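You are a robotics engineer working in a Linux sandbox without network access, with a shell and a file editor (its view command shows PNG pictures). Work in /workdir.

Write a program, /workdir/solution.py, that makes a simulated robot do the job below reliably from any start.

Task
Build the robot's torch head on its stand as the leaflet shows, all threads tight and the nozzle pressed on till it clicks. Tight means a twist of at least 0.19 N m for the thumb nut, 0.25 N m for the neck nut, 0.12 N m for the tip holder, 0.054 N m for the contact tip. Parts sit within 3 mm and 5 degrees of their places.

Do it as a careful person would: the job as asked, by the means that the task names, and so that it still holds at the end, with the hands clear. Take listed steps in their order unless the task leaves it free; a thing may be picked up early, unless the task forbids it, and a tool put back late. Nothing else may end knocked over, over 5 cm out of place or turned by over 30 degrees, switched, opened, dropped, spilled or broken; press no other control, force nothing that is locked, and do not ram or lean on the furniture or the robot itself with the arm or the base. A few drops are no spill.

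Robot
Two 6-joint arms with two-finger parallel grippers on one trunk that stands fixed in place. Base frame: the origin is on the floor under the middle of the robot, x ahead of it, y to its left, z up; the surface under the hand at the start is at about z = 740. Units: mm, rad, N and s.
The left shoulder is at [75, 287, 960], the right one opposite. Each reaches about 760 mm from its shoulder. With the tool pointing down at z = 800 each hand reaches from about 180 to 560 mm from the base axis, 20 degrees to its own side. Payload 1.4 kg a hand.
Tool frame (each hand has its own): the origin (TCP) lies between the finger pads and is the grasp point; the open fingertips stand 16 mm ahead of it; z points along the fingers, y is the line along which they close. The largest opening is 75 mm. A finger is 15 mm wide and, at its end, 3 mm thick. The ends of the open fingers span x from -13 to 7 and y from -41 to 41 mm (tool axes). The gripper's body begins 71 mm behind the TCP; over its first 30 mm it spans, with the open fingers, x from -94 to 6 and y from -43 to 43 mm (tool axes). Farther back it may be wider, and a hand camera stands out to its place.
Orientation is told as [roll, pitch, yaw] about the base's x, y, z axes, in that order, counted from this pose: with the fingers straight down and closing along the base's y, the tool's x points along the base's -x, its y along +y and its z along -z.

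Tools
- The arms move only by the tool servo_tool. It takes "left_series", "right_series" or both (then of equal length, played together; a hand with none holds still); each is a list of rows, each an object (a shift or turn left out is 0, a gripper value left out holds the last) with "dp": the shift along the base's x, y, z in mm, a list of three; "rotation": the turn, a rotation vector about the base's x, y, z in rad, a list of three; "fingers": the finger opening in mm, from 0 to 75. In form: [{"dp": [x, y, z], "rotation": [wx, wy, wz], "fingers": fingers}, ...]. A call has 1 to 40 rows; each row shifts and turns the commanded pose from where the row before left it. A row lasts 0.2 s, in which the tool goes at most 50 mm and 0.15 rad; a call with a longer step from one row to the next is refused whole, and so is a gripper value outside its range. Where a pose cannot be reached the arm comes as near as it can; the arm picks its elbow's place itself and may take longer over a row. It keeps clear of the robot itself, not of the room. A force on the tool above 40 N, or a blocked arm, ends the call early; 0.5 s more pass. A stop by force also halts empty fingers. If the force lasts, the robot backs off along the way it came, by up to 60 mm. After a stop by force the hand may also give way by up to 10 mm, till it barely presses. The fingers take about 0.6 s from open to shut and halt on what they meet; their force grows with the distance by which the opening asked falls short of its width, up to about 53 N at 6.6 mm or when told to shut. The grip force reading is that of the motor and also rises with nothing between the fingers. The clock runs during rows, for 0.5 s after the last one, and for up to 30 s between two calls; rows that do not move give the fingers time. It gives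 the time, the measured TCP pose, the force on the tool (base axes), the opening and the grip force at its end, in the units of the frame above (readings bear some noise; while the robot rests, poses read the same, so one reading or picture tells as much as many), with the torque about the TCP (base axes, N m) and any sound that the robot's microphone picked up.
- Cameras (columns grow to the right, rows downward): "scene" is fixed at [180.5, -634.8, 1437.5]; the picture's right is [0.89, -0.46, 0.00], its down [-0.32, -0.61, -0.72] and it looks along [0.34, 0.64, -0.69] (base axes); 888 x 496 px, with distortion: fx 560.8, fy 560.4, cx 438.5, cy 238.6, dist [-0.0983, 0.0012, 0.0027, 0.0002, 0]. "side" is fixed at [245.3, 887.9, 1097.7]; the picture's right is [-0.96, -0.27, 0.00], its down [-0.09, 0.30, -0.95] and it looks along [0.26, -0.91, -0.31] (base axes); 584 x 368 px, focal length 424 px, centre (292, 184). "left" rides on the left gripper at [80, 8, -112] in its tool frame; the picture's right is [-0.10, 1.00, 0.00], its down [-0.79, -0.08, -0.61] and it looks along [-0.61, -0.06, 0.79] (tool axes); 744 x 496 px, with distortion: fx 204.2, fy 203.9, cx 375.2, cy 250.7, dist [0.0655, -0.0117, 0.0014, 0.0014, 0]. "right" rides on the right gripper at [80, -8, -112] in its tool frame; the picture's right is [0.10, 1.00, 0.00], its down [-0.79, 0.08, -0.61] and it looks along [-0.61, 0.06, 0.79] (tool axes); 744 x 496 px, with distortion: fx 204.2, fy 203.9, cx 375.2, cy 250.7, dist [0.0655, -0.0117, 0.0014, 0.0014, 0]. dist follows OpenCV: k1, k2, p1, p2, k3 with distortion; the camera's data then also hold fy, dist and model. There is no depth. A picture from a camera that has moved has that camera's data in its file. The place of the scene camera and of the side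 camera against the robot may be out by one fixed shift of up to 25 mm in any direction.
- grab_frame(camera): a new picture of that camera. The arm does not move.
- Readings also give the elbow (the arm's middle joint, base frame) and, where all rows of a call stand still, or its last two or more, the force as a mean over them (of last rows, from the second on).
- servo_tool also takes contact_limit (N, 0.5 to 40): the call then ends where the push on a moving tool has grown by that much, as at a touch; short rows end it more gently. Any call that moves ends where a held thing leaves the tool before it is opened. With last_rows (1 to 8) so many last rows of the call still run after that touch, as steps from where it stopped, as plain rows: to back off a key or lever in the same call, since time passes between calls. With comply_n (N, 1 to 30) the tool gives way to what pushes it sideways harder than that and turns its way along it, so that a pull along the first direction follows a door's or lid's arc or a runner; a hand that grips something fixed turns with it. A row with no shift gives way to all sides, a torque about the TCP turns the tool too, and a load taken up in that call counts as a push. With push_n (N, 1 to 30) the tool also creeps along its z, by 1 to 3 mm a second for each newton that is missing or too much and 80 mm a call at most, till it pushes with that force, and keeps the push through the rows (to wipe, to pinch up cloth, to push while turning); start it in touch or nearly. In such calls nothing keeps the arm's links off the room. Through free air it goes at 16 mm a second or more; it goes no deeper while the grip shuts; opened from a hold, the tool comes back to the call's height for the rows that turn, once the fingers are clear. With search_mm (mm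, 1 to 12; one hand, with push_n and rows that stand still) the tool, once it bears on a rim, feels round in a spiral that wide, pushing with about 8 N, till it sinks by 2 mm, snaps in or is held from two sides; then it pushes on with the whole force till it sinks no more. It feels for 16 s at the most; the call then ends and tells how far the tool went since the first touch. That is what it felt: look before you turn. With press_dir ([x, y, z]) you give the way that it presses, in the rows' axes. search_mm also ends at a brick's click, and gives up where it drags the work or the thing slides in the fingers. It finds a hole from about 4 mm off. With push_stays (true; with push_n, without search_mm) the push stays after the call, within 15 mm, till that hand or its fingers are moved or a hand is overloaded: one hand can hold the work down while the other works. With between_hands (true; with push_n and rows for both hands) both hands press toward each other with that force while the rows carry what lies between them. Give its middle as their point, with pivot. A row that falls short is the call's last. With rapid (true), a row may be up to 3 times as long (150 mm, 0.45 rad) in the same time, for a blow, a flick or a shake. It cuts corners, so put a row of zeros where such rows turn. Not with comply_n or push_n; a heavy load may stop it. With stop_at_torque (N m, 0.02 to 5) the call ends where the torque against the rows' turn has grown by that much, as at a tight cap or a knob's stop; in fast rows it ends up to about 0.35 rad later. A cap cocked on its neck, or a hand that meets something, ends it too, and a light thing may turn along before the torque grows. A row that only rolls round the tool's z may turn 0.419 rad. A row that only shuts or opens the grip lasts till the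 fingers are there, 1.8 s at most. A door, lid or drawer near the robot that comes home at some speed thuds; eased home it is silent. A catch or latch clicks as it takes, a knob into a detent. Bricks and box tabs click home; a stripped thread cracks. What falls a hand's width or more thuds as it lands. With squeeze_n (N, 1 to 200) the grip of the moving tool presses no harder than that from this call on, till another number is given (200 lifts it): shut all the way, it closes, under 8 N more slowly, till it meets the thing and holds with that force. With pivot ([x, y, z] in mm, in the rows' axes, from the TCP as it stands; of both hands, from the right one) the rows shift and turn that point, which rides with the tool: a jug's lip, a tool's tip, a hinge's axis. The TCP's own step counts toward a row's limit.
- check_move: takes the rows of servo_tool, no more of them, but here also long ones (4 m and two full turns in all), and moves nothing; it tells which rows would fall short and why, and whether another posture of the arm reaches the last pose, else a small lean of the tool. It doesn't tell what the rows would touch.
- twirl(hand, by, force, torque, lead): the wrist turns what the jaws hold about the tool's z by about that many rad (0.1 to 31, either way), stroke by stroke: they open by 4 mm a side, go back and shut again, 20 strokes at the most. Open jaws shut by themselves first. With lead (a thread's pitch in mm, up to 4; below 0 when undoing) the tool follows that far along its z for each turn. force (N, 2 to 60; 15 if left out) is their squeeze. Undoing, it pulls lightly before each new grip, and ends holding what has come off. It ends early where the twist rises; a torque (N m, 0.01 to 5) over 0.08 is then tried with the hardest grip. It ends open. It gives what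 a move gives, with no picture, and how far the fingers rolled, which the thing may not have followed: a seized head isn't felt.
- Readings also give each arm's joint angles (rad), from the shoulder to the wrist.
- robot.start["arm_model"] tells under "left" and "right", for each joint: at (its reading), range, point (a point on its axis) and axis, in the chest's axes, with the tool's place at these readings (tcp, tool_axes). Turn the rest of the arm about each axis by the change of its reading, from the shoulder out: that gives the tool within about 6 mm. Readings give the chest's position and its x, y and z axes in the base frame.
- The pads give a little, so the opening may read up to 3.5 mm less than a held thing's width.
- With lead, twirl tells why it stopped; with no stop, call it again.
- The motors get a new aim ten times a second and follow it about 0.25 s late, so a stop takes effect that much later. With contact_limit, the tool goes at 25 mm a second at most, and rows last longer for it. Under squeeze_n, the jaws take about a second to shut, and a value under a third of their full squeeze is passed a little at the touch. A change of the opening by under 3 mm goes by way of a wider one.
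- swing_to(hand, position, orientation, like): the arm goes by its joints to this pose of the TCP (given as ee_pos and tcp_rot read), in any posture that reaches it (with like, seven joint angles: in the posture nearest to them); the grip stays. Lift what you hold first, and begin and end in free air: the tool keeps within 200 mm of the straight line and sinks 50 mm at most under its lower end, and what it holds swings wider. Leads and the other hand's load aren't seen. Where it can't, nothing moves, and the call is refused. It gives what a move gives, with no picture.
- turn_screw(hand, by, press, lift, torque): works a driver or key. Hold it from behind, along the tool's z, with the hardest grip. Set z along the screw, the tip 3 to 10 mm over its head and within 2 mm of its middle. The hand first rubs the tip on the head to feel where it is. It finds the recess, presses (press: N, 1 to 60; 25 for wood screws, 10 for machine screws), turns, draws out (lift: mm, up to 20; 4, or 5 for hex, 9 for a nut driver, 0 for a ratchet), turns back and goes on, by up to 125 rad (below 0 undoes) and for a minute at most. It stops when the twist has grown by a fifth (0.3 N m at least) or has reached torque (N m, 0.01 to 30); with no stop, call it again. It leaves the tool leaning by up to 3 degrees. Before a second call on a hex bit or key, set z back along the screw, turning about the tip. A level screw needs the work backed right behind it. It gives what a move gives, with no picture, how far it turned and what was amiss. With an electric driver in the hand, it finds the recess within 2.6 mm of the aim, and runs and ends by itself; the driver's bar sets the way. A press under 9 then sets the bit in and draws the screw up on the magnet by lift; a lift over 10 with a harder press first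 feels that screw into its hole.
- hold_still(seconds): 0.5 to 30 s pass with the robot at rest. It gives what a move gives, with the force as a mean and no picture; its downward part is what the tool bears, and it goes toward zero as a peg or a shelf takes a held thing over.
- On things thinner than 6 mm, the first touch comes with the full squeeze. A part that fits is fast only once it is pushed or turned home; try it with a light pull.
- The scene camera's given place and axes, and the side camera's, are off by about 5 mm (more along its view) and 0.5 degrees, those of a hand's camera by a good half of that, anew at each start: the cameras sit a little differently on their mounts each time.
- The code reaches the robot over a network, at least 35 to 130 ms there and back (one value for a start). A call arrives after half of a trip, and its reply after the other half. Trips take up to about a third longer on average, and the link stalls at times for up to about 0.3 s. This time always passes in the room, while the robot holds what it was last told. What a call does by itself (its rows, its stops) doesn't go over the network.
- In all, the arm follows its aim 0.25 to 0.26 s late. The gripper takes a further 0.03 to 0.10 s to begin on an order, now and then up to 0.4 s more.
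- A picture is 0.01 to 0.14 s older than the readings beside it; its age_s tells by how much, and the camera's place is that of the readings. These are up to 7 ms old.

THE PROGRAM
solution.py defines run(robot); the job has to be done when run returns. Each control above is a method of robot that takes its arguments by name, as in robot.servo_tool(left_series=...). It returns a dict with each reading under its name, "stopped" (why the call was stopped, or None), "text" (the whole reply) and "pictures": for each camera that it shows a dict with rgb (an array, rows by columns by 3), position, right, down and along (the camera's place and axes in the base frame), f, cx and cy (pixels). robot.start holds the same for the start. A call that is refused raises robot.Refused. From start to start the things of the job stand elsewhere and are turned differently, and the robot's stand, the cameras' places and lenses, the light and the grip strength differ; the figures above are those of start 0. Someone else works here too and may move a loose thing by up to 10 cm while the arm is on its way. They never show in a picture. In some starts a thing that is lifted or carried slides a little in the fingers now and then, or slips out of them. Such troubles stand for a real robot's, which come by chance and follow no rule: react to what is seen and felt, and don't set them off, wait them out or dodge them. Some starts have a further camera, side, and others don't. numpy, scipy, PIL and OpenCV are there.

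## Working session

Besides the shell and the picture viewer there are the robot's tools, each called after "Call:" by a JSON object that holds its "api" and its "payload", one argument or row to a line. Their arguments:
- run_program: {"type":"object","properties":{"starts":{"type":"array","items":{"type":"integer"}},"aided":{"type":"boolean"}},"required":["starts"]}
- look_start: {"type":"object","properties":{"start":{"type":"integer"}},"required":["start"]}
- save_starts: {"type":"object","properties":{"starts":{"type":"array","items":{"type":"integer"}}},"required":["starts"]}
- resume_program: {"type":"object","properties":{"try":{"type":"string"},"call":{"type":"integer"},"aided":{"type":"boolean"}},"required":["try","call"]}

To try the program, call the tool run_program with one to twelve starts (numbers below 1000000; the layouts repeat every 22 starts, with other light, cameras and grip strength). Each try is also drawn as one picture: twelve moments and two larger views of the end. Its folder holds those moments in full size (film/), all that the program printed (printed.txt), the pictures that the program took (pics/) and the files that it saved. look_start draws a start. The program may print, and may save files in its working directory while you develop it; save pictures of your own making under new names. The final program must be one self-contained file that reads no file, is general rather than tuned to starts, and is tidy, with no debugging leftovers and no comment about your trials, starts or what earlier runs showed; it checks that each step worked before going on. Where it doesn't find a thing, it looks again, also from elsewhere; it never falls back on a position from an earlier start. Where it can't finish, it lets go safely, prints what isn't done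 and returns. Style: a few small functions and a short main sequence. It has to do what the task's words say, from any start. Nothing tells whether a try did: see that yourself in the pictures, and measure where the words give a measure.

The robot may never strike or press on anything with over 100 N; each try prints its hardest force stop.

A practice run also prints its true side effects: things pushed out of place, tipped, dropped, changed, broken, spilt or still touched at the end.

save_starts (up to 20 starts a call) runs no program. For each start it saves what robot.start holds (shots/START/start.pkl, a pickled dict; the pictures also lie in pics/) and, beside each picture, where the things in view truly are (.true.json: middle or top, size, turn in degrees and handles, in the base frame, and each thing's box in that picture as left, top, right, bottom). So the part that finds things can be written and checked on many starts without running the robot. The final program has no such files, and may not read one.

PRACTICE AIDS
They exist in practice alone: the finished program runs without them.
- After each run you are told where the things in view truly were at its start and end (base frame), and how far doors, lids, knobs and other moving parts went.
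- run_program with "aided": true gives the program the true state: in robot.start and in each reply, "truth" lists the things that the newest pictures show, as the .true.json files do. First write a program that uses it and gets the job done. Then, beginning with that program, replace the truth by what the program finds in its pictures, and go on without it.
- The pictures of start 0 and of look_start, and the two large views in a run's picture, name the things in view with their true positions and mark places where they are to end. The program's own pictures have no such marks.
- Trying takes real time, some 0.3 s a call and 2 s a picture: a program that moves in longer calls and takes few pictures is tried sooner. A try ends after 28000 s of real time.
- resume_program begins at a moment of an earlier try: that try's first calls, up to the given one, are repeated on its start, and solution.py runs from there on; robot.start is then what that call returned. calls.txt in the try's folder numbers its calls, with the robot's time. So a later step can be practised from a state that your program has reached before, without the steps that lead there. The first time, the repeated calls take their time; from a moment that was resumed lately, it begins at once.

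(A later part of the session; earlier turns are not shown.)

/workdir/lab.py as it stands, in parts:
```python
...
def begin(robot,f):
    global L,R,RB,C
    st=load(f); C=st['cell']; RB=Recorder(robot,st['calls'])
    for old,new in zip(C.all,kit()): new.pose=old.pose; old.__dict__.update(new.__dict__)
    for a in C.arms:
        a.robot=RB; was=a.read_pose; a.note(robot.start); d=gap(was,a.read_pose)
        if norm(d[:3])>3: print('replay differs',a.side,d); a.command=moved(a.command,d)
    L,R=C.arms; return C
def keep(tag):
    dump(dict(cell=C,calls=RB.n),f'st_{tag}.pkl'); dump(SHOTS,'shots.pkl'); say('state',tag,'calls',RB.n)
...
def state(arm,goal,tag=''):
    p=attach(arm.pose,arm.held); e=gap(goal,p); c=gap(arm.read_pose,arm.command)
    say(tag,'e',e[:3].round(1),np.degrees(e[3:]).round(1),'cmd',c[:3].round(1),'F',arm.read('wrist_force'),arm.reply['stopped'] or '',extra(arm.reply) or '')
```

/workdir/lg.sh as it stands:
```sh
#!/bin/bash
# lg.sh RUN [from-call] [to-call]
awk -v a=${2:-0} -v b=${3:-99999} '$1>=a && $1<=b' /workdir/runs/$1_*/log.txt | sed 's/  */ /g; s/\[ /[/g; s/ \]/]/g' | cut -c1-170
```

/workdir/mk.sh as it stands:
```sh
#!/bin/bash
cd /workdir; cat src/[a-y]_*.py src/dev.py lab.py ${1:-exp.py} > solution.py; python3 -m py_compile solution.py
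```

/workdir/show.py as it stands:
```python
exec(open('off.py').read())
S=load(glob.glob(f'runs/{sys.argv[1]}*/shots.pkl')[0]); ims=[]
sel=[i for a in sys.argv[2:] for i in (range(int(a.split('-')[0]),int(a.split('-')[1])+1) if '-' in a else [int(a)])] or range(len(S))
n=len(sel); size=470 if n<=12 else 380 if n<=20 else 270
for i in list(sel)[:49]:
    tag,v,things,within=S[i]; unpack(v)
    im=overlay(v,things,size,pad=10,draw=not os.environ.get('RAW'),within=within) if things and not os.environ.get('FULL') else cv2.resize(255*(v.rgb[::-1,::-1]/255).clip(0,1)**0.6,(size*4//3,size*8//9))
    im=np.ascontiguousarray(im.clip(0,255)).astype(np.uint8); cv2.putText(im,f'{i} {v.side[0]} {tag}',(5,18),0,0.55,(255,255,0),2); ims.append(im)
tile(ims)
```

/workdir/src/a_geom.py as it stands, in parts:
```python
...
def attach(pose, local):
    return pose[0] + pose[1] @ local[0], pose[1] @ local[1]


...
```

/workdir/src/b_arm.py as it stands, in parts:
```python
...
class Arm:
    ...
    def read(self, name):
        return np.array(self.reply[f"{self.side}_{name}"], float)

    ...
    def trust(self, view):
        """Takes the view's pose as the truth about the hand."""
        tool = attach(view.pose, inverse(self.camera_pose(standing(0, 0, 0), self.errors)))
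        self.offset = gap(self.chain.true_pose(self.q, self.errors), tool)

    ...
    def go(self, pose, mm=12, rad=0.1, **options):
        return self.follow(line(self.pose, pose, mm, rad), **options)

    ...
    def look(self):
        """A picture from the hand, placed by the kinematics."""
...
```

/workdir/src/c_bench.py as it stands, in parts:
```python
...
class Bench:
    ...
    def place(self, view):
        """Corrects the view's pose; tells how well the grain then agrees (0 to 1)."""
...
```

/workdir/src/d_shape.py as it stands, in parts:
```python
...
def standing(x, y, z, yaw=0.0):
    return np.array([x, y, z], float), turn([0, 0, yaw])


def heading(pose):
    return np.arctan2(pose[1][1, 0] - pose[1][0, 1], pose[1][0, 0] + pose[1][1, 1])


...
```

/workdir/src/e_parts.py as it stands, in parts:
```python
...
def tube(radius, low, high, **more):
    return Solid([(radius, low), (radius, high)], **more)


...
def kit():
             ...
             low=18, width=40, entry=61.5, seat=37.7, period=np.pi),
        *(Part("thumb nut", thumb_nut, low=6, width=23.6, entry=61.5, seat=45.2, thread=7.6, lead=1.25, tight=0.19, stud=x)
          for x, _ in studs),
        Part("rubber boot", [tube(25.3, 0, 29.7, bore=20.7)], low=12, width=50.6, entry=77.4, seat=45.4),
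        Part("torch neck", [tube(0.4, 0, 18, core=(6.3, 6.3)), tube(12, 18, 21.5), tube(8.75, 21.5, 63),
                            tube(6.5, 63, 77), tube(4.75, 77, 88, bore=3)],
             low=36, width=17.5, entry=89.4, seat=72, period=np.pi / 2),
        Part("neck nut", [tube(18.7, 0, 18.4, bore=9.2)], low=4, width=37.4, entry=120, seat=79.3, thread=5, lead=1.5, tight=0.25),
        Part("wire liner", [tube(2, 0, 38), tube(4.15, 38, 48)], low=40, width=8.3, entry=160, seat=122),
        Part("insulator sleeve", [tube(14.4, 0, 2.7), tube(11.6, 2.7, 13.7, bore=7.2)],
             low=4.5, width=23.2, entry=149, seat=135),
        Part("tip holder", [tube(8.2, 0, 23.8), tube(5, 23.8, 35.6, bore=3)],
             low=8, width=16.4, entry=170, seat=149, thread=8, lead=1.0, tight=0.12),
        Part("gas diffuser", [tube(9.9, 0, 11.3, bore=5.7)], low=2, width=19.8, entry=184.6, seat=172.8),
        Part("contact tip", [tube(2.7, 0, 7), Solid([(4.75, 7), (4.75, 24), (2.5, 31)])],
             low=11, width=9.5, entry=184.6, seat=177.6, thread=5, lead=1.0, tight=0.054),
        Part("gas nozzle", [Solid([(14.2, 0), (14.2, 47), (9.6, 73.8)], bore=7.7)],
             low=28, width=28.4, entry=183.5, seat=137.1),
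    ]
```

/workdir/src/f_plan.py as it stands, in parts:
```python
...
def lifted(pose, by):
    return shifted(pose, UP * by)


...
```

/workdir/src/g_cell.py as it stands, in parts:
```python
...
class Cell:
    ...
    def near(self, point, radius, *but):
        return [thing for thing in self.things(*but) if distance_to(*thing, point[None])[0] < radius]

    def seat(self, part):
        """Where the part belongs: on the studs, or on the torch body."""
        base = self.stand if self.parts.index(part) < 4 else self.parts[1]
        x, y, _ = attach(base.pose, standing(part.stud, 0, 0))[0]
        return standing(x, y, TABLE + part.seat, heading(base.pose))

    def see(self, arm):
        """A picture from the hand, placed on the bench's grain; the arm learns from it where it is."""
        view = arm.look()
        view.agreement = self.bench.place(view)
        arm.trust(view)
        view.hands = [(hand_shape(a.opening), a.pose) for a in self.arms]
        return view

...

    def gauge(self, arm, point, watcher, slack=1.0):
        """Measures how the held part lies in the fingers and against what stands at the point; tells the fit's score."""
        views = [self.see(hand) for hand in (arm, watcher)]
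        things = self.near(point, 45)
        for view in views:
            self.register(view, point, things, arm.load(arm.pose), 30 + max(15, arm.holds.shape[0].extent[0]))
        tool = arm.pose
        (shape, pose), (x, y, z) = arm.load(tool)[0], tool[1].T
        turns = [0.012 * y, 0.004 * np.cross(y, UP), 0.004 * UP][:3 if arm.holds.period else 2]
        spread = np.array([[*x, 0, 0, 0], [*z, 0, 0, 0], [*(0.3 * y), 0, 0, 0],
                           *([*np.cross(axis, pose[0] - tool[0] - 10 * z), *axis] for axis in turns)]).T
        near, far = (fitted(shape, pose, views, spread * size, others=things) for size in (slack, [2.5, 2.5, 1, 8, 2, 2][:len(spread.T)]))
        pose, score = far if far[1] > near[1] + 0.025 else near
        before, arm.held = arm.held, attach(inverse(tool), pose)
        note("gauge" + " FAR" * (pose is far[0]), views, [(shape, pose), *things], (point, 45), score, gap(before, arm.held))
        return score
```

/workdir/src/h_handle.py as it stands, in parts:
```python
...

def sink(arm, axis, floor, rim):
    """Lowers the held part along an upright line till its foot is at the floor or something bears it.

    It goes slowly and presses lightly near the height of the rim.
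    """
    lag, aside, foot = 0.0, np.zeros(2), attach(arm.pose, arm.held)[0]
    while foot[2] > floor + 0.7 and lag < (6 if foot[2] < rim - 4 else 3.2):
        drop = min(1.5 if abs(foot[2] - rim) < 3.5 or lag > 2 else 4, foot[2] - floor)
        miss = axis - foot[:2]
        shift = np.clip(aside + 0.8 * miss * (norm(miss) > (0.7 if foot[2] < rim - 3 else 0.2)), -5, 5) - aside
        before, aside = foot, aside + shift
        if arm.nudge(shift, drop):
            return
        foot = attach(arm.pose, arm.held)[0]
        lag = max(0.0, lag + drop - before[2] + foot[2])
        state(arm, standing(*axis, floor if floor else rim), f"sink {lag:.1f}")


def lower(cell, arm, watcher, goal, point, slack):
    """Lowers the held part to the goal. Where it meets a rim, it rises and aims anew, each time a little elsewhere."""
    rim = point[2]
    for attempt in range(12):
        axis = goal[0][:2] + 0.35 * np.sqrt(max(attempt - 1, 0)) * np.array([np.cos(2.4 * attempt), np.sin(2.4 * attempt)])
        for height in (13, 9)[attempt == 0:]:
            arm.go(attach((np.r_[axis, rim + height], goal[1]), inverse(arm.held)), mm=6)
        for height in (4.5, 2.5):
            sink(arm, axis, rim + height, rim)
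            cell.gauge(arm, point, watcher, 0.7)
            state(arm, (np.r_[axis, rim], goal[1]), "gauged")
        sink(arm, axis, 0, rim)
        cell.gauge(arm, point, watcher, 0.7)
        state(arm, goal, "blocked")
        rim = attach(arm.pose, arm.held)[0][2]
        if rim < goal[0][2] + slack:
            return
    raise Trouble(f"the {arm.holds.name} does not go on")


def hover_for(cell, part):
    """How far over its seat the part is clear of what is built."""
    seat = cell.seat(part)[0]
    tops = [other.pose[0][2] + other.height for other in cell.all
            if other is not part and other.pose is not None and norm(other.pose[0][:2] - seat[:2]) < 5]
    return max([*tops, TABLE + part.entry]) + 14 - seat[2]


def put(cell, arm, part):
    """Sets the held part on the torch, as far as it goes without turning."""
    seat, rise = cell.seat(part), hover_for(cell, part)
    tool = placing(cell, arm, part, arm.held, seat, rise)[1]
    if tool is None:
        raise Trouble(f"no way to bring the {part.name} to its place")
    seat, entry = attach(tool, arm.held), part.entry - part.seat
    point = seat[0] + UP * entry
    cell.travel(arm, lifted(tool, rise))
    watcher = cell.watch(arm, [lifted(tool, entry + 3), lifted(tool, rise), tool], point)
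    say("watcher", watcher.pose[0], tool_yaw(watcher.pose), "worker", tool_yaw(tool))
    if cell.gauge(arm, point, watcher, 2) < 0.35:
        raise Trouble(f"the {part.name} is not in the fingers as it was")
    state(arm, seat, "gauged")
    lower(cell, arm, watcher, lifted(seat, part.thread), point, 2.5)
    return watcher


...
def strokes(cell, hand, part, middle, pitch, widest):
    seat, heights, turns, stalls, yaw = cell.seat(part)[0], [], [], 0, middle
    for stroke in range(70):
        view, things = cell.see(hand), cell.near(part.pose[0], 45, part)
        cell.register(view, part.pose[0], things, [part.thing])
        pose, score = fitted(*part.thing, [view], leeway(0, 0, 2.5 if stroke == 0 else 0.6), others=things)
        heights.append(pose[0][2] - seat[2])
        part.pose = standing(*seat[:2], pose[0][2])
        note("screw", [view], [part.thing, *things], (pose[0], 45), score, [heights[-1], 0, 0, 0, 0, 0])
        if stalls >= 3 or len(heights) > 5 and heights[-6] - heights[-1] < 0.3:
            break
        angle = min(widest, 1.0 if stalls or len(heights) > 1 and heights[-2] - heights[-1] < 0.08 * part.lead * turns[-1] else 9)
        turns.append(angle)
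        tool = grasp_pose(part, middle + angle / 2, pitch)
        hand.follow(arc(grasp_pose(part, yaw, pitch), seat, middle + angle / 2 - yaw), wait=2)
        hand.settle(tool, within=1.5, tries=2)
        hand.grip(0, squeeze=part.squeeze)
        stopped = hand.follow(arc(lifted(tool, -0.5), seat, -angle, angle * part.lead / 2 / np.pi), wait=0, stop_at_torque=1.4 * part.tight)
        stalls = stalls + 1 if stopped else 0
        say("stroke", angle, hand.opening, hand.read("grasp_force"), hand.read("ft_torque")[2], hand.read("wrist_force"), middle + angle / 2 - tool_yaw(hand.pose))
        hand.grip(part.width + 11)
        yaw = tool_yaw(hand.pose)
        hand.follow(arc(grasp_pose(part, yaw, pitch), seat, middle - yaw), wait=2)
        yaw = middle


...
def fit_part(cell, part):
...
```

```bash
cd /workdir && ./lg.sh 038 162 | cut -c1-140 | head -120
```

```text
 162 187 plan wire liner right 3.47 0.26 0.65
 164 191 #0 spot 0.66 [-0.4 -0.65 0.] [0. 0. 0.] [(0.82,)]
 167 195 #1 spot 0.57 [0.26 0.19 0.] [0. 0. 0.] [(0.71,)]
 167 195 at grasp [-0.31 -0.02 -0.68]
 168 195 opening 7.4 55.4
 169 196 #2 spot 0.6 [0.35 0.67 0.] [0. 0. 0.] [(0.74,)]
 174 209 watcher [507.86 193.29 908.83] 0.05 worker 0.7
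 176 213 #3 gauge 0.67 [0.79 -0.1 -0.06] [0.1 -0.1 -0.] [(0.65, [-0.1, 0.1, -0.0], 0.65), (0.83, [0.6, 0.4, 0.7], 0.59)]
 176 213 gauged e [0.9 2. 53.5] [0.3 -0.3 0.1] cmd [-1.6 -1. -1.6] F [-5.8 -4.2 -2.4] 
 178 215 sink 0.7 e [-0.5 -0.1 0.7] [-0.1 0.1 -64.2] cmd [2. 0.8 2.] F [2.7 2. 0.9] 
 180 218 #5 gauge 0.68 [-0.47 0.02 0.41] [0. -0. -0.] [(0.68, [0.2, 0.1, 0.3], 0.64), (0.83, [0.7, 0.4, 0.9], 0.58)]
 180 218 gauged e [-1.2 0. 4.1] [-0. 0.2 0.1] cmd [2. 0.8 2.] F [2.7 2. 0.9] 
 181 219 sink 1.5 e [-1.2 0. 1.5] [-0.2 0.2 -64.1] cmd [2.9 0.8 1.8] F [2.5 2.6 1.] 
 182 220 sink 0.0 e [0.1 -0.5 -1.6] [0. 0.2 -64.2] cmd [2.7 1.4 4.7] F [5.3 5.3 1.4] 
 184 223 #7 gauge 0.7 [0. 0.02 -0.22] [0. 0.1 -0.] [(0.66, [0.4, 0.1, 0.5], 0.64), (0.83, [0.7, 0.4, 1.1], 0.59)]
 184 223 gauged e [-0.5 0.2 0.2] [-0. 0.2 0.1] cmd [2.7 1.4 4.7] F [5.3 5.3 1.4] 
 185 224 sink 1.4 e [0.3 0.2 0.1] [-0. 0.2 -64.2] cmd [2.4 1.3 3.7] F [5.5 4. 1.7] 
 186 225 sink 0.9 e [0.1 0.1 -1.9] [-0. 0.2 -64.2] cmd [2.4 1.2 3.7] F [5.6 4.2 1.5] 
 187 226 sink 1.3 e [0.1 0.5 -3.] [-0. 0.2 -64.2] cmd [2.4 0.8 3.3] F [4.4 4.1 1.4] 
 188 227 sink 1.2 e [0.4 0.7 -4.6] [-0. 0.2 -64.2] cmd [2.1 0.6 3.4] F [4.5 3.9 0.6] 
 189 228 sink 0.0 e [0.1 -0.2 -11.2] [0. 0.2 -64.2] cmd [2.2 0.9 5.] F [5.4 5. 1.7] 
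 190 229 sink 2.1 e [0.6 0.2 -13.1] [0.1 0.2 -64.1] cmd [1.7 0.6 2.9] F [3.4 4.4 1.1] 
 191 230 sink 1.4 e [0.2 0.2 -15.3] [0.1 0.2 -64.1] cmd [2.2 0.6 3.6] F [4.5 3.8 1.4] 
 192 231 sink 1.6 e [0.2 0.3 -19.1] [0.1 0.2 -64.1] cmd [2.2 0.4 3.4] F [3. 2.3 0.1] 
 193 231 sink 2.4 e [0.2 0.6 -22.3] [0.2 0.1 -64.2] cmd [2.3 0.2 2.6] F [2.4 3. 1.6] 
 194 232 sink 1.6 e [0.2 0.3 -24.6] [0.2 0.1 -64.2] cmd [2.3 0.4 3.4] F [4.3 3.4 1.6] 
 195 234 sink 2.1 e [0.2 0.3 -28.1] [0.2 0.1 -64.2] cmd [2.4 0.4 2.9] F [4.5 4.2 1.5] 
 196 235 sink 1.7 e [0. 0. -30.] [0.3 0.1 -64.2] cmd [2.6 0.7 3.3] F [4.7 3.6 0.9] 
 197 235 sink 2.2 e [0.1 0.1 -33.5] [0.3 0.1 -64.2] cmd [2.5 0.6 2.8] F [3. 3.1 1.] 
 198 236 sink 2.7 e [-0.1 0.6 -34.5] [0.3 0.1 -64.2] cmd [2.7 0.1 2.3] F [-0.5 -1.1 0.9] 
 199 237 sink 3.3 e [0.4 0.3 -35.4] [0.4 0.1 -64.2] cmd [2.3 0.4 1.8] F [-1.4 -1.2 0.3] 
 200 238 sink 4.4 e [0.6 0.1 -35.8] [0.4 0.1 -64.2] cmd [2.1 0.6 0.7] F [1.9 0.5 1.7] 
 201 239 sink 4.1 e [0.5 0.2 -37.6] [0.4 0.1 -64.2] cmd [2.2 0.5 1.] F [-2.5 -1.9 0.2] 
 202 240 sink 5.2 e [0.6 0.7 -37.9] [0.4 0.1 -64.2] cmd [2.2 -0. -0.2] F [0.4 0.5 1.6] 
 203 242 sink 4.8 e [0.8 0.9 -39.9] [0.7 0.1 -64.1] cmd [1.7 -0.6 -0.7] F [2.1 1.1 5.9] 
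 204 243 sink 5.8 e [0.8 0.8 -40.4] [0.5 0.1 -64.1] cmd [1. -1.3 -3.] F [0. 1.2 5.9] 
 205 244 sink 6.8 e [0.7 1.2 -40.9] [0.7 0.1 -64.1] cmd [0.6 -2.3 -5.3] F [0.2 0.6 10.9] 
 207 248 #9 gauge 0.54 [0.76 -0.02 -0.76] [0. 0.1 -0.] [(0.63, [-0.3, 0.8, 0.9], 0.62), (0.83, [0.9, 0.6, 1.3], 0.55)]
 207 248 blocked e [1.2 1.7 -1.7] [0.3 -0.5 -0.] cmd [0.6 -2.3 -5.3] F [0.2 0.6 10.9] 
 212 268 #11 spot 0.61 [-0.3 0.43 0.64] [0. 0. 0.] [(0.72,)]
 212 268 rests [-0.3 0.43 -1.06 0. 0. -2.68]
 212 268 state 8 calls 212
 212 268 plan insulator sleeve right 1.72 0.34 0.65
 214 274 #12 spot 0.58 [-0.14 -0.28 0.] [0. 0. 0.] [(0.74,)]
 217 277 #13 spot 0.52 [-0.03 -0.4 0.] [0. 0. 0.] [(0.57,)]
 217 277 at grasp [0.1 -0.58 -0.47]
 218 278 opening 22.0 56.2
 219 279 #14 spot 0.49 [-0.47 -0.47 0.] [0. 0. 0.] [(0.65,)]
 224 299 watcher [528.76 188.08 897.46] -0.1 worker 0.61
 226 304 #15 gauge 0.57 [-1.26 -0.25 2.09] [-0.3 0.8 0.2] [(0.71, [0.0, -0.1, -0.1], 0.65), (0.87, [-0.3, -0.4, 1.1], 0.55)]
 226 304 gauged e [1.9 4.7 46.6] [0.2 0.8 0.2] cmd [0. -2.7 -1.] F [-5.2 -4.7 -1.9] 
 228 310 sink 1.1 e [-0. -0. 1.1] [0. 0.5 -12.7] cmd [2.2 0.1 4.7] F [1.7 1.5 -0.2] 
 229 310 sink 2.2 e [-0. -0. 1.1] [0. 0.5 -12.7] cmd [2.2 0.1 3.6] F [1.6 1.3 -0.8] 
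 230 311 sink 1.9 e [-0.4 -0.3 -0.4] [-0. 0.4 -12.8] cmd [2.6 0.3 4.] F [4.8 4.7 1.8] 
 232 317 #17 gauge 0.58 [-0.48 -0.03 0.21] [0. -0.5 -0.] [(0.71, [-0.2, 0.1, -0.1], 0.65), (0.87, [-0.4, -0.5, 1.6], 0.55)]
 232 317 gauged e [-1. 0.7 3.1] [0.3 -0. -0.1] cmd [2.6 0.3 4.] F [4.8 4.7 1.8] 
 234 324 #19 gauge 0.6 [0.08 -0. -0.94] [-0. -0.5 0.] [(0.71, [-0.5, 0.3, -0.5], 0.65), (0.86, [-0.5, -0.5, 0.7], 0.56)]
 234 324 gauged e [-1. 0.7 4.3] [0.6 -0.6 -0.1] cmd [2.6 0.3 4.] F [4.8 4.7 1.8] 
 235 327 sink 1.6 e [-0.1 0.4 1.9] [0.9 -0.7 -12.7] cmd [2.6 0. 2.9] F [1.9 2.9 0.9] 
 236 327 sink 2.6 e [0.3 0. 1.4] [0.9 -0.7 -12.8] cmd [2.3 0. 1.6] F [2.9 2.3 0.8] 
 237 329 sink 2.9 e [1.9 0.7 0.3] [1.2 -1.2 -12.9] cmd [0.6 -0.6 1.] F [1.9 2.7 1.5] 
 238 330 sink 4.2 e [3.6 2.6 -0.] [1.7 -1.8 -12.9] cmd [-2.4 -2.9 -2.3] F [-3.2 -3.3 1.3] 
 240 335 #21 gauge 0.59 [1.04 -0.12 -1.81] [-0. -0.1 0.] [(0.7, [0.5, 0.0, 1.0], 0.63), (0.86, [1.7, 0.9, 1.3], 0.49)]
 240 335 blocked e [0.8 1.9 14.] [1.6 -2. -0.2] cmd [-2.4 -2.9 -2.3] F [-3.2 -3.3 1.3] 
 243 342 sink 0.2 e [-0.4 -0.4 1.3] [0. 0.2 -12.9] cmd [1.5 1. 0.3] F [0.6 2.2 0.9] 
 244 343 sink 1.3 e [0.1 -0.1 1.1] [0.3 0.1 -12.8] cmd [1.4 1.1 -0.2] F [0.2 0.5 2.1] 
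 245 343 sink 1.6 e [0.1 0.3 0.2] [0.3 0.1 -12.8] cmd [1.4 0.7 -0.4] F [-0.4 0.5 2.7] 
 247 349 #23 gauge 0.61 [-0.93 0.01 1.29] [-0. -0.4 0.] [(0.72, [-0.2, 0.4, 0.2], 0.66), (0.87, [-0.1, -0.2, 0.7], 0.54)]
 247 349 gauged e [1.3 0.9 4.9] [0.4 -0.4 -0.2] cmd [1.4 0.7 -0.4] F [-0.4 0.5 2.7] 
 248 352 sink 0.0 e [1.4 1.4 -1.8] [0.7 -0.5 -12.8] cmd [0.4 -0.5 -0.4] F [1.7 1. 2.5] 
 250 358 #25 gauge 0.6 [0.38 0. -0.52] [-0. -0.2 0.] [(0.7, [-0.3, 0.7, 0.4], 0.64), (0.86, [0.9, 0.5, 0.9], 0.53)]
 250 358 gauged e [1.2 0.9 0.6] [0.7 -0.6 -0.1] cmd [0.4 -0.5 -0.4] F [1.7 1. 2.5] 
 251 362 sink 1.2 e [2.3 2.8 0.3] [1.2 -0.9 -12.6] cmd [-1.6 -3. -3.2] F [1. 0.6 3.7] 
 252 363 sink 0.0 e [-0.1 -0.6 -7.2] [0.3 -0.1 -12.7] cmd [-1.3 -2.1 -1.4] F [0.3 0.4 1.4] 
 253 365 sink 0.3 e [-1. -1.6 -10.9] [0.2 0.1 -12.6] cmd [-0.4 -1.2 -1.7] F [-0.9 -0.6 1.3] 
 254 366 sink 1.5 e [-0.4 -1. -13.7] [0.1 0.1 -12.7] cmd [-0.2 -0.5 -1.] F [-2.5 -2.4 1.] 
 255 367 sink 4.7 e [0.7 0.6 -14.5] [0.7 -0.4 -12.5] cmd [-0.8 -1.2 -3.1] F [-5.4 -3.5 4.] 
 256 369 sink 5.8 e [0.7 0.5 -14.9] [0.7 -0.4 -12.5] cmd [-1.3 -1.6 -5.2] F [0.7 -0.7 11.2] 
 257 370 sink 7.1 e [1.1 0.6 -15.] [1. -0.7 -12.5] cmd [-2.1 -2. -7.4] F [-1. -0.6 12.5] 
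 259 375 #27 gauge 0.57 [0.61 -0.04 -1.13] [-0. -0. 0.] [(0.68, [-0.5, 0.4, -0.4], 0.63), (0.86, [0.9, 0.6, 0.1], 0.55)]
 259 375 blocked e [0.8 1.4 1.7] [0.9 -0.9 -0.] cmd [-2.1 -2. -7.4] F [-1. -0.6 12.5] 
 264 398 #29 spot 0.52 [-0.54 0.84 -0.82] [0. 0. 0.] [(0.74,)]
 264 398 rests [-0.54 0.84 0.85 0. 0. -1.78]
 264 398 state 9 calls 264
```

```bash
cd /workdir && python3 show.py 038 9-11 13-24 27-29
```

```text
(no output)
```

View /workdir/v/a.png

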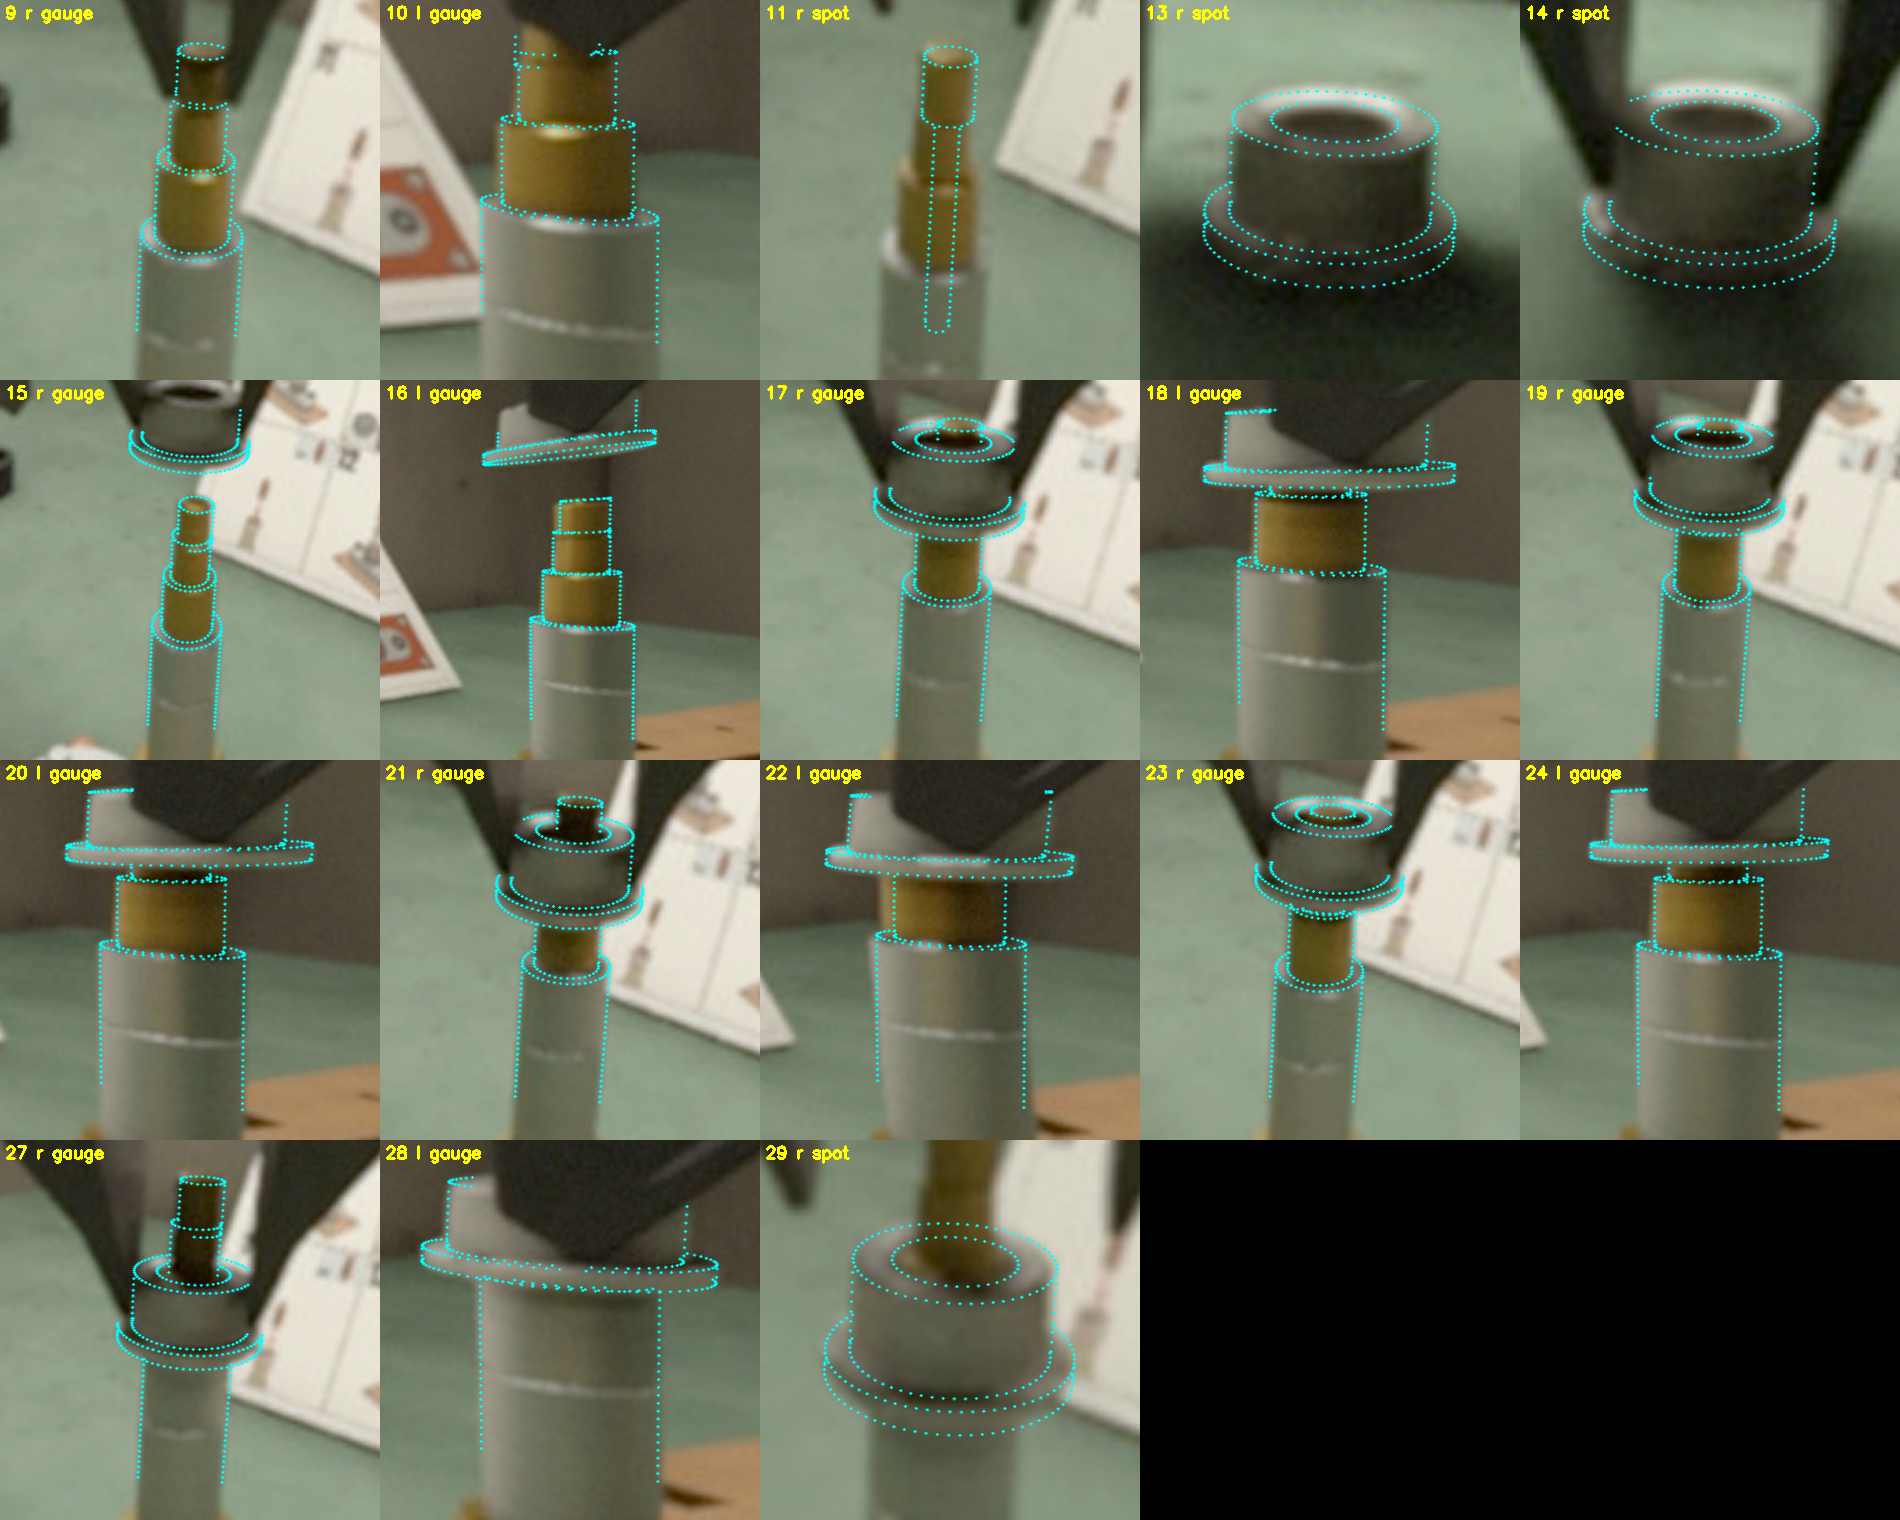

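```bash
cd /workdir
python3 - <<'E'
def sub(f,a,b):
    s=open(f).read(); assert s.count(a)==1,(f,a,s.count(a)); open(f,'w').write(s.replace(a,b))
sub('src/g_cell.py','''    def see(self, arm):
        """A picture from the hand, placed on the bench's grain; the arm learns from it where it is."""
        view = arm.look()
        view.agreement = self.bench.place(view)
        arm.trust(view)
''','''    def see(self, arm, moved=True):
        """A picture from the hand, placed on the bench's grain; the arm learns from it where it is."""
        view = arm.look()
        if moved:
            view.agreement = self.bench.place(view)
            arm.trust(view)
''')
sub('src/g_cell.py','''        views = [self.see(hand) for hand in (arm, watcher)]
        things = self.near(point, 45)
        for view in views:
''','''        views = [self.see(arm), self.see(watcher, first)]
        things, slack = self.near(point, 45), 2 if first else 0.7
        for view in views[:1 + first]:
''')
sub('src/g_cell.py','def gauge(self, arm, point, watcher, slack=1.0):','def gauge(self, arm, point, watcher, first=False):')
s=open('src/h_handle.py').read()
s=s.replace('cell.gauge(arm, point, watcher, 0.7)','cell.gauge(arm, point, watcher)').replace('cell.gauge(arm, point, watcher, 2)','cell.gauge(arm, point, watcher, first=True)')
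s=s.replace("(13, 9)[attempt == 0:]","(15, 11)[attempt == 0:]").replace('TABLE + part.entry]) + 14','TABLE + part.entry]) + 16').replace("for height in (4.5, 2.5):","for height in (5.5, 3):")
s=s.replace('''state(arm, standing(*axis, floor if floor else rim), f"sink {lag:.1f}")''','''state(arm, standing(*axis, rim, heading(attach(arm.pose, arm.held))), f"sink {lag:.1f}")''')
s=s.replace("lower(cell, arm, watcher, lifted(seat, part.thread), point, 2.5)","lower(cell, arm, watcher, lifted(seat, part.thread), point, SLACK)")
open('src/h_handle.py','w').write(s)
sub('src/e_parts.py','entry=149, seat=135','entry=149.5, seat=135.7')
sub('src/e_parts.py','tube(4.15, 38, 48)','tube(4.3, 38, 48)')
E
cat > exp.py <<'E'
STATE,TODO,SLACK='/workdir/runs/038_start2/st_9.pkl',[9],4
def run(robot):
    C=begin(robot,STATE)
    try:
        for i in TODO:
            fit_part(C,C.parts[i]); keep(i+1)
    except Exception: print(traceback.format_exc()[-700:]); keep('x')
    print('\n'.join(l for l in LOG if any(k in l for k in('plan','rests','state')))[-1500:])
E
./mk.sh
```

```text
(no output)
```

Call:
{"api": "resume_program", "payload": {
  "try": "038_start2",
  "call": 264
}}

```text
start 2: the program ran to its end; ended at 865 s after 171 calls; force stops 0; side effects: none; picture: runs/039_start2/film.png
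truly, at the start (base frame, mm): insulating plate middle [276.0, 270.0, 745.0], turned 108.0 degrees; torch body middle [542.0, 234.0, 766.0], turned 31.0 degrees; rubber boot middle [641.0, 386.0, 755.0], turned 47.0 degrees; torch neck middle [570.0, -105.0, 808.0], turned -90.0 degrees; wire liner middle [570.0, -165.0, 768.0], turned -90.0 degrees; insulator sleeve middle [421.0, -171.0, 747.0], turned -28.0 degrees; gas diffuser middle [563.0, 102.0, 746.0], turned -148.0 degrees; thumb nut middle [582.0, 495.0, 749.0], turned -35.0 degrees; thumb nut middle [391.0, 100.0, 749.0], turned 23.0 degrees; neck nut middle [493.0, -252.0, 749.0], turned 111.0 degrees; tip holder middle [492.0, -79.0, 758.0], turned 58.0 degrees; contact tip middle [570.0, -220.0, 791.0], turned -90.0 degrees; gas nozzle middle [368.0, -26.0, 777.0], turned 160.0 degrees
truly, at the end (base frame, mm): insulating plate middle [490.0, 51.0, 773.0], turned 90.0 degrees; torch body middle [490.0, 51.0, 804.0], turned 89.0 degrees; rubber boot middle [641.0, 386.0, 755.0], turned 47.0 degrees; torch neck middle [490.0, 51.0, 856.0], turned -89.0 degrees; insulator sleeve middle [490.0, 51.0, 883.0], turned 0.0 degrees; gas diffuser middle [563.0, 102.0, 746.0], turned -148.0 degrees; thumb nut middle [582.0, 495.0, 749.0], turned -35.0 degrees; thumb nut middle [391.0, 100.0, 749.0], turned 23.0 degrees; neck nut middle [493.0, -252.0, 749.0], turned 111.0 degrees; tip holder middle [490.0, 51.0, 908.0], turned 38.0 degrees; contact tip middle [570.0, -220.0, 791.0], turned -90.0 degrees; gas nozzle middle [368.0, -26.0, 777.0], turned 160.0 degrees; leaflet middle [806.0, 17.0, 873.0], turned -86.0 degrees
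  264   168 plan tip holder right 2.02 0.72 0.65
  435   611 rests [ 0.44  0.39  0.61  0.    0.   -1.56]
  435   611 state 10 calls 435
```

```bash
cd /workdir && ./lg.sh 039 264 | cut -c1-130 | head -110
```

```text
 264 168 plan tip holder right 2.02 0.72 0.65
 267 177 #0 spot 0.66 [-0.42 -0.08 0.] [0. 0. 0.] [(0.74,)]
 269 180 #1 spot 0.67 [0.48 0.2 0.] [0. 0. 0.] [(0.55,)]
 270 181 at grasp [0.55 0.32 0.16]
 271 182 opening 15.7 56.2
 272 183 #2 spot 0.66 [0.46 0.02 0.] [0. 0. 0.] [(0.63,)]
 277 206 watcher [507.65 191.97 917.68] 0.04 worker 0.68
 279 212 #3 gauge 0.63 [0.08 0.03 0.36] [0. 0.1 -0.] [(0.68, [0.2, -0.1, 0.1], 0.69), (0.87, [-0.1, -0.1, 0.6], 0.58)]
 279 212 gauged e [-1. 2.6 36.6] [0.2 -0.1 0.5] cmd [0.5 -0.7 -0.4] F [-5.2 -4.3 -2.4] 
 281 216 sink 0.3 e [0.2 0.2 7.7] [0.1 0.1 0.] cmd [2.5 0.2 2.] F [3.7 2.4 0.8] 
 282 217 sink 0.0 e [0.1 0.1 4.9] [0.1 0. -0.] cmd [2.5 0.1 2.2] F [3.4 2.3 2.] 
 284 222 #5 gauge 0.6 [0.18 -0.02 -0.08] [0. 0.1 -0.] [(0.69, [-0.0, 0.0, -0.0], 0.67), (0.0,)]
 284 222 gauged e [-1.4 0.4 4.5] [-0. 0.1 0.] cmd [2.5 0.1 2.2] F [3.4 2.3 2.] 
 285 224 sink 0.2 e [-0.6 -0.8 3.2] [-0. 0.2 0.] cmd [2.8 0.9 3.] F [-4.3 -2.3 -1.4] 
 287 229 #7 gauge 0.62 [-0.2 -0.07 -0.09] [0. 0. -0.] [(0.69, [-0.2, 0.1, -0.2], 0.66), (0.0,)]
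 287 230 gauged e [-0.4 -0.8 3.8] [-0.1 0.1 -0.2] cmd [2.8 0.9 3.] F [-4.3 -2.3 -1.4] 
 288 232 sink 3.3 e [-0.1 0.3 3.1] [-0. -0. 0.] cmd [2.8 0.4 0.8] F [-4. -2.2 -0.3] 
 290 237 #9 gauge 0.61 [-0.07 -0.05 0.05] [0. 0. -0.] [(0.68, [-0.3, 0.2, -0.2], 0.66), (0.0,)]
 290 237 blocked e [0.6 -0.2 16.5] [-0. -0.1 -0.2] cmd [2.8 0.4 0.8] F [-4. -2.2 -0.3] 
 293 242 sink 2.2 e [0.5 -0.4 8.6] [-0.1 0. -0.] cmd [1.3 1.5 1.5] F [0.5 1.4 1.4] 
 294 243 sink 1.9 e [-0. -0.7 6.8] [-0.1 0.1 -0.] cmd [1.4 2.1 1.6] F [1.4 2.3 1.2] 
 295 244 sink 0.0 e [-0.6 -0.5 2.4] [-0.1 0.2 0.] cmd [2. 2.4 5.4] F [5.2 5. 1.3] 
 297 249 #11 gauge 0.61 [-0.33 -0.01 0.33] [0. 0. -0.] [(0.69, [0.1, -0.2, -0.2], 0.67), (0.0,)]
 297 249 gauged e [-0.1 -1. 1.1] [-0.1 0.2 -0.2] cmd [2. 2.4 5.4] F [5.2 5. 1.3] 
 299 255 #13 gauge 0.62 [0.21 -0.01 -0.24] [0. 0. -0.] [(0.69, [-0.1, -0.0, -0.2], 0.66), (0.0,)]
 299 255 gauged e [-0.1 -1. 1.1] [-0.2 0.2 -0.2] cmd [2. 2.4 5.4] F [5.2 5. 1.3] 
 300 257 sink 2.1 e [0.1 -0.2 1.7] [-0.1 0. 0.] cmd [1.9 2.4 4.3] F [-2.3 -2.3 -1.2] 
 301 258 sink 3.6 e [0.6 -0. 1.7] [0. -0. -0.] cmd [1.4 2.4 2.8] F [3.1 2.2 1.] 
 303 263 #15 gauge 0.61 [0.01 -0.02 0.03] [0. 0. -0.] [(0.69, [-0.3, 0.1, -0.2], 0.67), (0.0,)]
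 303 263 blocked e [0.8 -0.3 18.8] [-0.1 -0. -0.2] cmd [1.4 2.4 2.8] F [3.1 2.2 1.] 
 306 268 sink 1.5 e [-0.6 0.2 7.] [-0.2 0.2 0.] cmd [2.9 1.3 4.5] F [1.7 0.4 -0.6] 
 307 269 sink 2.9 e [0. -0.5 7.] [-0.2 0.1 -0.] cmd [2.8 1.8 3.5] F [-3.3 -1.9 -1.9] 
 308 270 sink 4.7 e [1. 0.3 7.3] [-0.1 -0. -0.] cmd [1.9 1.5 2.1] F [-0.6 1. 0.5] 
 310 274 #17 gauge 0.61 [-0.05 0.05 0.05] [-0. 0. 0.] [(0.68, [-0.3, 0.2, -0.2], 0.67), (0.0,)]
 310 275 gauged e [0.6 0.7 7.3] [-0. 0. -0.] cmd [1.9 1.5 2.1] F [-0.6 1. 0.5] 
 311 276 sink 0.0 e [-0.4 0.8 0.8] [-0.1 0.1 -0.] cmd [2.4 0.7 3.4] F [3. 2.3 0.4] 
 313 282 #19 gauge 0.62 [-0.17 0.01 0.13] [0. 0. -0.] [(0.69, [-0.2, 0.1, -0.1], 0.67), (0.0,)]
 313 282 gauged e [0.2 0.4 0.8] [-0.1 0.1 0.] cmd [2.4 0.7 3.4] F [3. 2.3 0.4] 
 314 283 sink 0.0 e [0.3 -0.1 -1.3] [-0.1 0.1 -0.] cmd [2.2 0.9 3.5] F [3.5 3.1 1.1] 
 315 285 sink 0.0 e [-0.2 -0.6 -3.5] [-0.2 0.2 0.] cmd [2.5 1.4 4.] F [4. 3.8 0.9] 
 316 286 sink 0.0 e [-0.6 -0.5 -8.3] [-0.2 0.2 -0.] cmd [2.9 1.3 4.8] F [5.3 3.7 1.] 
 317 287 sink 3.2 e [0. 0. -9.1] [-0. 0.1 0.] cmd [2.8 1.2 2.6] F [0.9 1.5 0.7] 
 318 287 sink 4.4 e [0.7 0.5 -9.4] [0. -0. 0.] cmd [2.2 0.7 1.4] F [0.6 0.3 0.6] 
 319 289 sink 0.7 e [-0.4 -0.8 -14.6] [-0.1 0.1 -0.] cmd [2.7 1.6 4.] F [3.2 3.2 1.] 
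 320 290 sink 4.5 e [0.6 0.1 -14.8] [0. -0. 0.] cmd [2. 1.4 1.3] F [-1. -0.2 1.1] 
 321 292 sink 3.9 e [-0.3 0.6 -16.9] [0. -0. -0.] cmd [2.9 0.9 1.9] F [1.2 0.8 1.2] 
 322 294 sink 4.7 e [0.2 0.3 -17.6] [0.1 -0.1 0.] cmd [2.5 1.2 1.1] F [1.8 0.9 1.6] 
 323 295 sink 4.7 e [0.1 0.5 -19.1] [0.1 -0.1 0.] cmd [2.6 1. 1.1] F [-0.6 -0.7 1.] 
 324 297 sink 5.0 e [0.1 0.6 -20.3] [0.1 -0.1 -0.] cmd [2.6 0.9 0.8] F [1.4 0.5 1.7] 
 325 298 sink 5.1 e [0.1 0.5 -21.7] [0.1 -0.1 0.] cmd [2.6 1. 0.7] F [0.6 0.6 1.2] 
 326 300 sink 5.5 e [-0.2 0.6 -22.8] [0.1 -0.1 0.] cmd [2.9 0.8 0.3] F [0.5 1.8 4.1] 
 327 301 sink 7.1 e [0.5 0.5 -22.8] [0.2 -0.2 0.] cmd [2.3 1. -1.2] F [1.2 1. 5.6] 
 329 306 #21 gauge 0.62 [0.3 -0.04 -0.37] [0. 0. -0.] [(0.7, [-0.1, 0.0, -0.2], 0.59), (0.0,)]
 329 306 blocked e [0.2 0.6 -3.2] [0.1 -0.2 0.1] cmd [2.3 1. -1.2] F [1.2 1. 5.6] 
 335 337 screw left 0.65 0.78 -2.6
 340 352 #23 spot 0.63 [0. 0. -1.38] [0. 0. 0.] [(0.84,)]
 345 357 #24 screw 0.7 [4.38 0. 0.] [0. 0. 0.] [(0.84, [0.4, 0.4, 0.3], 0.52)]
 348 368 stroke 2.6 15.9 26.2 0.05 [-7. 0.4 -1.] 2.57
 351 375 #25 screw 0.68 [4.05 0. 0.] [0. 0. 0.] [(0.84, [0.3, 0.3, 0.3], 0.52)]
 356 391 stroke 2.6 16.3 27.6 0.04 [-6.2 1.1 0.4] 2.57
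 359 398 #26 screw 0.7 [3.74 0. 0.] [0. 0. 0.] [(0.84, [0.4, 0.6, 0.2], 0.52)]
 362 413 stroke 2.6 16.3 26.1 0.05 [-5.8 0.5 0.1] 2.57
 365 419 #27 screw 0.7 [3.19 0. 0.] [0. 0. 0.] [(0.84, [0.5, 0.6, 0.2], 0.51)]
 370 434 stroke 2.6 16.2 27.0 0.03 [-4.6 1.3 2.1] 2.57
 373 440 #28 screw 0.71 [3.01 0. 0.] [0. 0. 0.] [(0.84, [0.6, 1.0, -0.1], 0.52)]
 377 449 stroke 1.0 16.0 28.0 0.09 [-4.7 1.8 -0.7] 0.97
 380 453 #29 screw 0.71 [2.74 0. 0.] [0. 0. 0.] [(0.84, [0.6, 0.8, 0.2], 0.52)]
 383 468 stroke 2.6 16.0 27.6 0.03 [-5.9 1.3 -0.9] 2.57
 386 476 #30 screw 0.69 [2.35 0. 0.] [0. 0. 0.] [(0.84, [0.6, 0.9, 0.0], 0.5)]
 389 495 stroke 2.6 16.1 27.6 0.01 [-7.1 1.5 0.5] 2.58
 392 501 #31 screw 0.72 [1.69 0. 0.] [0. 0. 0.] [(0.84, [0.6, 0.6, 0.3], 0.51)]
 395 518 stroke 2.6 16.3 26.4 -0.01 [-6.1 0.3 -3.4] 2.57
 398 526 #32 screw 0.72 [1.31 0. 0.] [0. 0. 0.] [(0.84, [0.5, 0.5, 0.3], 0.5)]
 401 541 stroke 2.6 16.2 27.3 0.04 [-5.4 2.6 1.1] 2.58
 404 548 #33 screw 0.71 [0.81 0. 0.] [0. 0. 0.] [(0.84, [0.6, 0.5, 0.4], 0.51)]
 407 566 stroke 2.6 16.2 27.1 0.04 [-5.2 1.4 -0.3] 2.57
 410 572 #34 screw 0.71 [0.79 0. 0.] [0. 0. 0.] [(0.84, [0.3, 0.4, 0.1], 0.5)]
 414 580 !! stopped in row 6 (left hand): the torque grew by the amount asked; the commanded pose is now the measured one ['stoppe
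 414 580 stroke 1.0 16.2 26.8 -0.06 [2.4 -1.2 1.2] 0.6
 417 584 #35 screw 0.7 [0.53 0. 0.] [0. 0. 0.] [(0.84, [0.3, 0.3, 0.2], 0.5)]
 422 590 !! stopped in row 4 (left hand): the torque grew by the amount asked; the commanded pose is now the measured one ['stoppe
 422 590 stroke 1.0 15.9 25.9 -0.05 [-4.3 3.4 0.7] 0.18
 425 594 #36 screw 0.71 [0.78 0. 0.] [0. 0. 0.] [(0.84, [0.3, 0.6, -0.1], 0.5)]
 430 602 !! stopped in row 4 (left hand): the torque grew by the amount asked; the commanded pose is now the measured one ['stoppe
 430 602 stroke 1.0 16.1 26.7 -0.03 [-4.1 2.7 -0.2] 0.25
 433 606 #37 screw 0.71 [0.63 0. 0.] [0. 0. 0.] [(0.84, [0.3, 0.4, 0.1], 0.5)]
 435 610 #38 spot 0.67 [0.44 0.39 -0.01] [0. 0. 0.] [(0.85,)]
 435 611 rests [0.44 0.39 0.61 0. 0. -1.56]
 435 611 state 10 calls 435
```

```bash
cd /workdir
python3 - <<'E'
def sub(f,a,b):
    s=open(f).read(); assert s.count(a)==1,(f,a,s.count(a)); open(f,'w').write(s.replace(a,b))
f='src/h_handle.py'
sub(f,'def sink(arm, axis, floor, rim):','def sink(arm, axis, floor, rim, press=7.0):')
sub(f,'lag < (6 if foot[2] < rim - 4 else 3.2):','lag < press:')
sub(f,'drop = min(1.5 if abs(foot[2] - rim) < 3.5 or lag > 2 else 4, foot[2] - floor)','drop = 2 if abs(foot[2] - rim) < 5 or lag > 3.5 else 4')
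sub(f,'sink(arm, axis, 0, rim)','sink(arm, axis, 0, rim, 7 + 0.6 * attempt)')
sub(f,'''        if rim < goal[0][2] + slack:
            return
''','''        if rim < goal[0][2] + slack:
            if arm.holds.name == "gas nozzle":
                sink(arm, axis, 0, rim, 22); cell.gauge(arm, point, watcher); state(arm, goal, "pressed")
                arm.go(arm.pose)
            return
''')
sub(f,'if stalls >= 3 or len(heights) > 5 and heights[-6] - heights[-1] < 0.3:','if stalls >= 3 or len(heights) > 7 and heights[-8] - heights[-1] < 0.4:')
sub('src/e_parts.py','entry=170, seat=149, thread=8','entry=170, seat=149.7, thread=4')
sub('src/e_parts.py','entry=184.6, seat=172.8','entry=185.3, seat=173.5')
sub('src/e_parts.py','entry=184.6, seat=177.6, thread=5','entry=185.3, seat=178.3, thread=3')
sub('src/e_parts.py','entry=183.5, seat=137.1','entry=184.8, seat=138.4, thread=0')
E
sed -i "s#^STATE.*#STATE,TODO,SLACK='/workdir/runs/038_start2/st_9.pkl',[9,10,11,12],4#; s#            fit_part#            globals()['SLACK']=14 if i==12 else 4; fit_part#" exp.py && ./mk.sh
```

```text
(no output)
```

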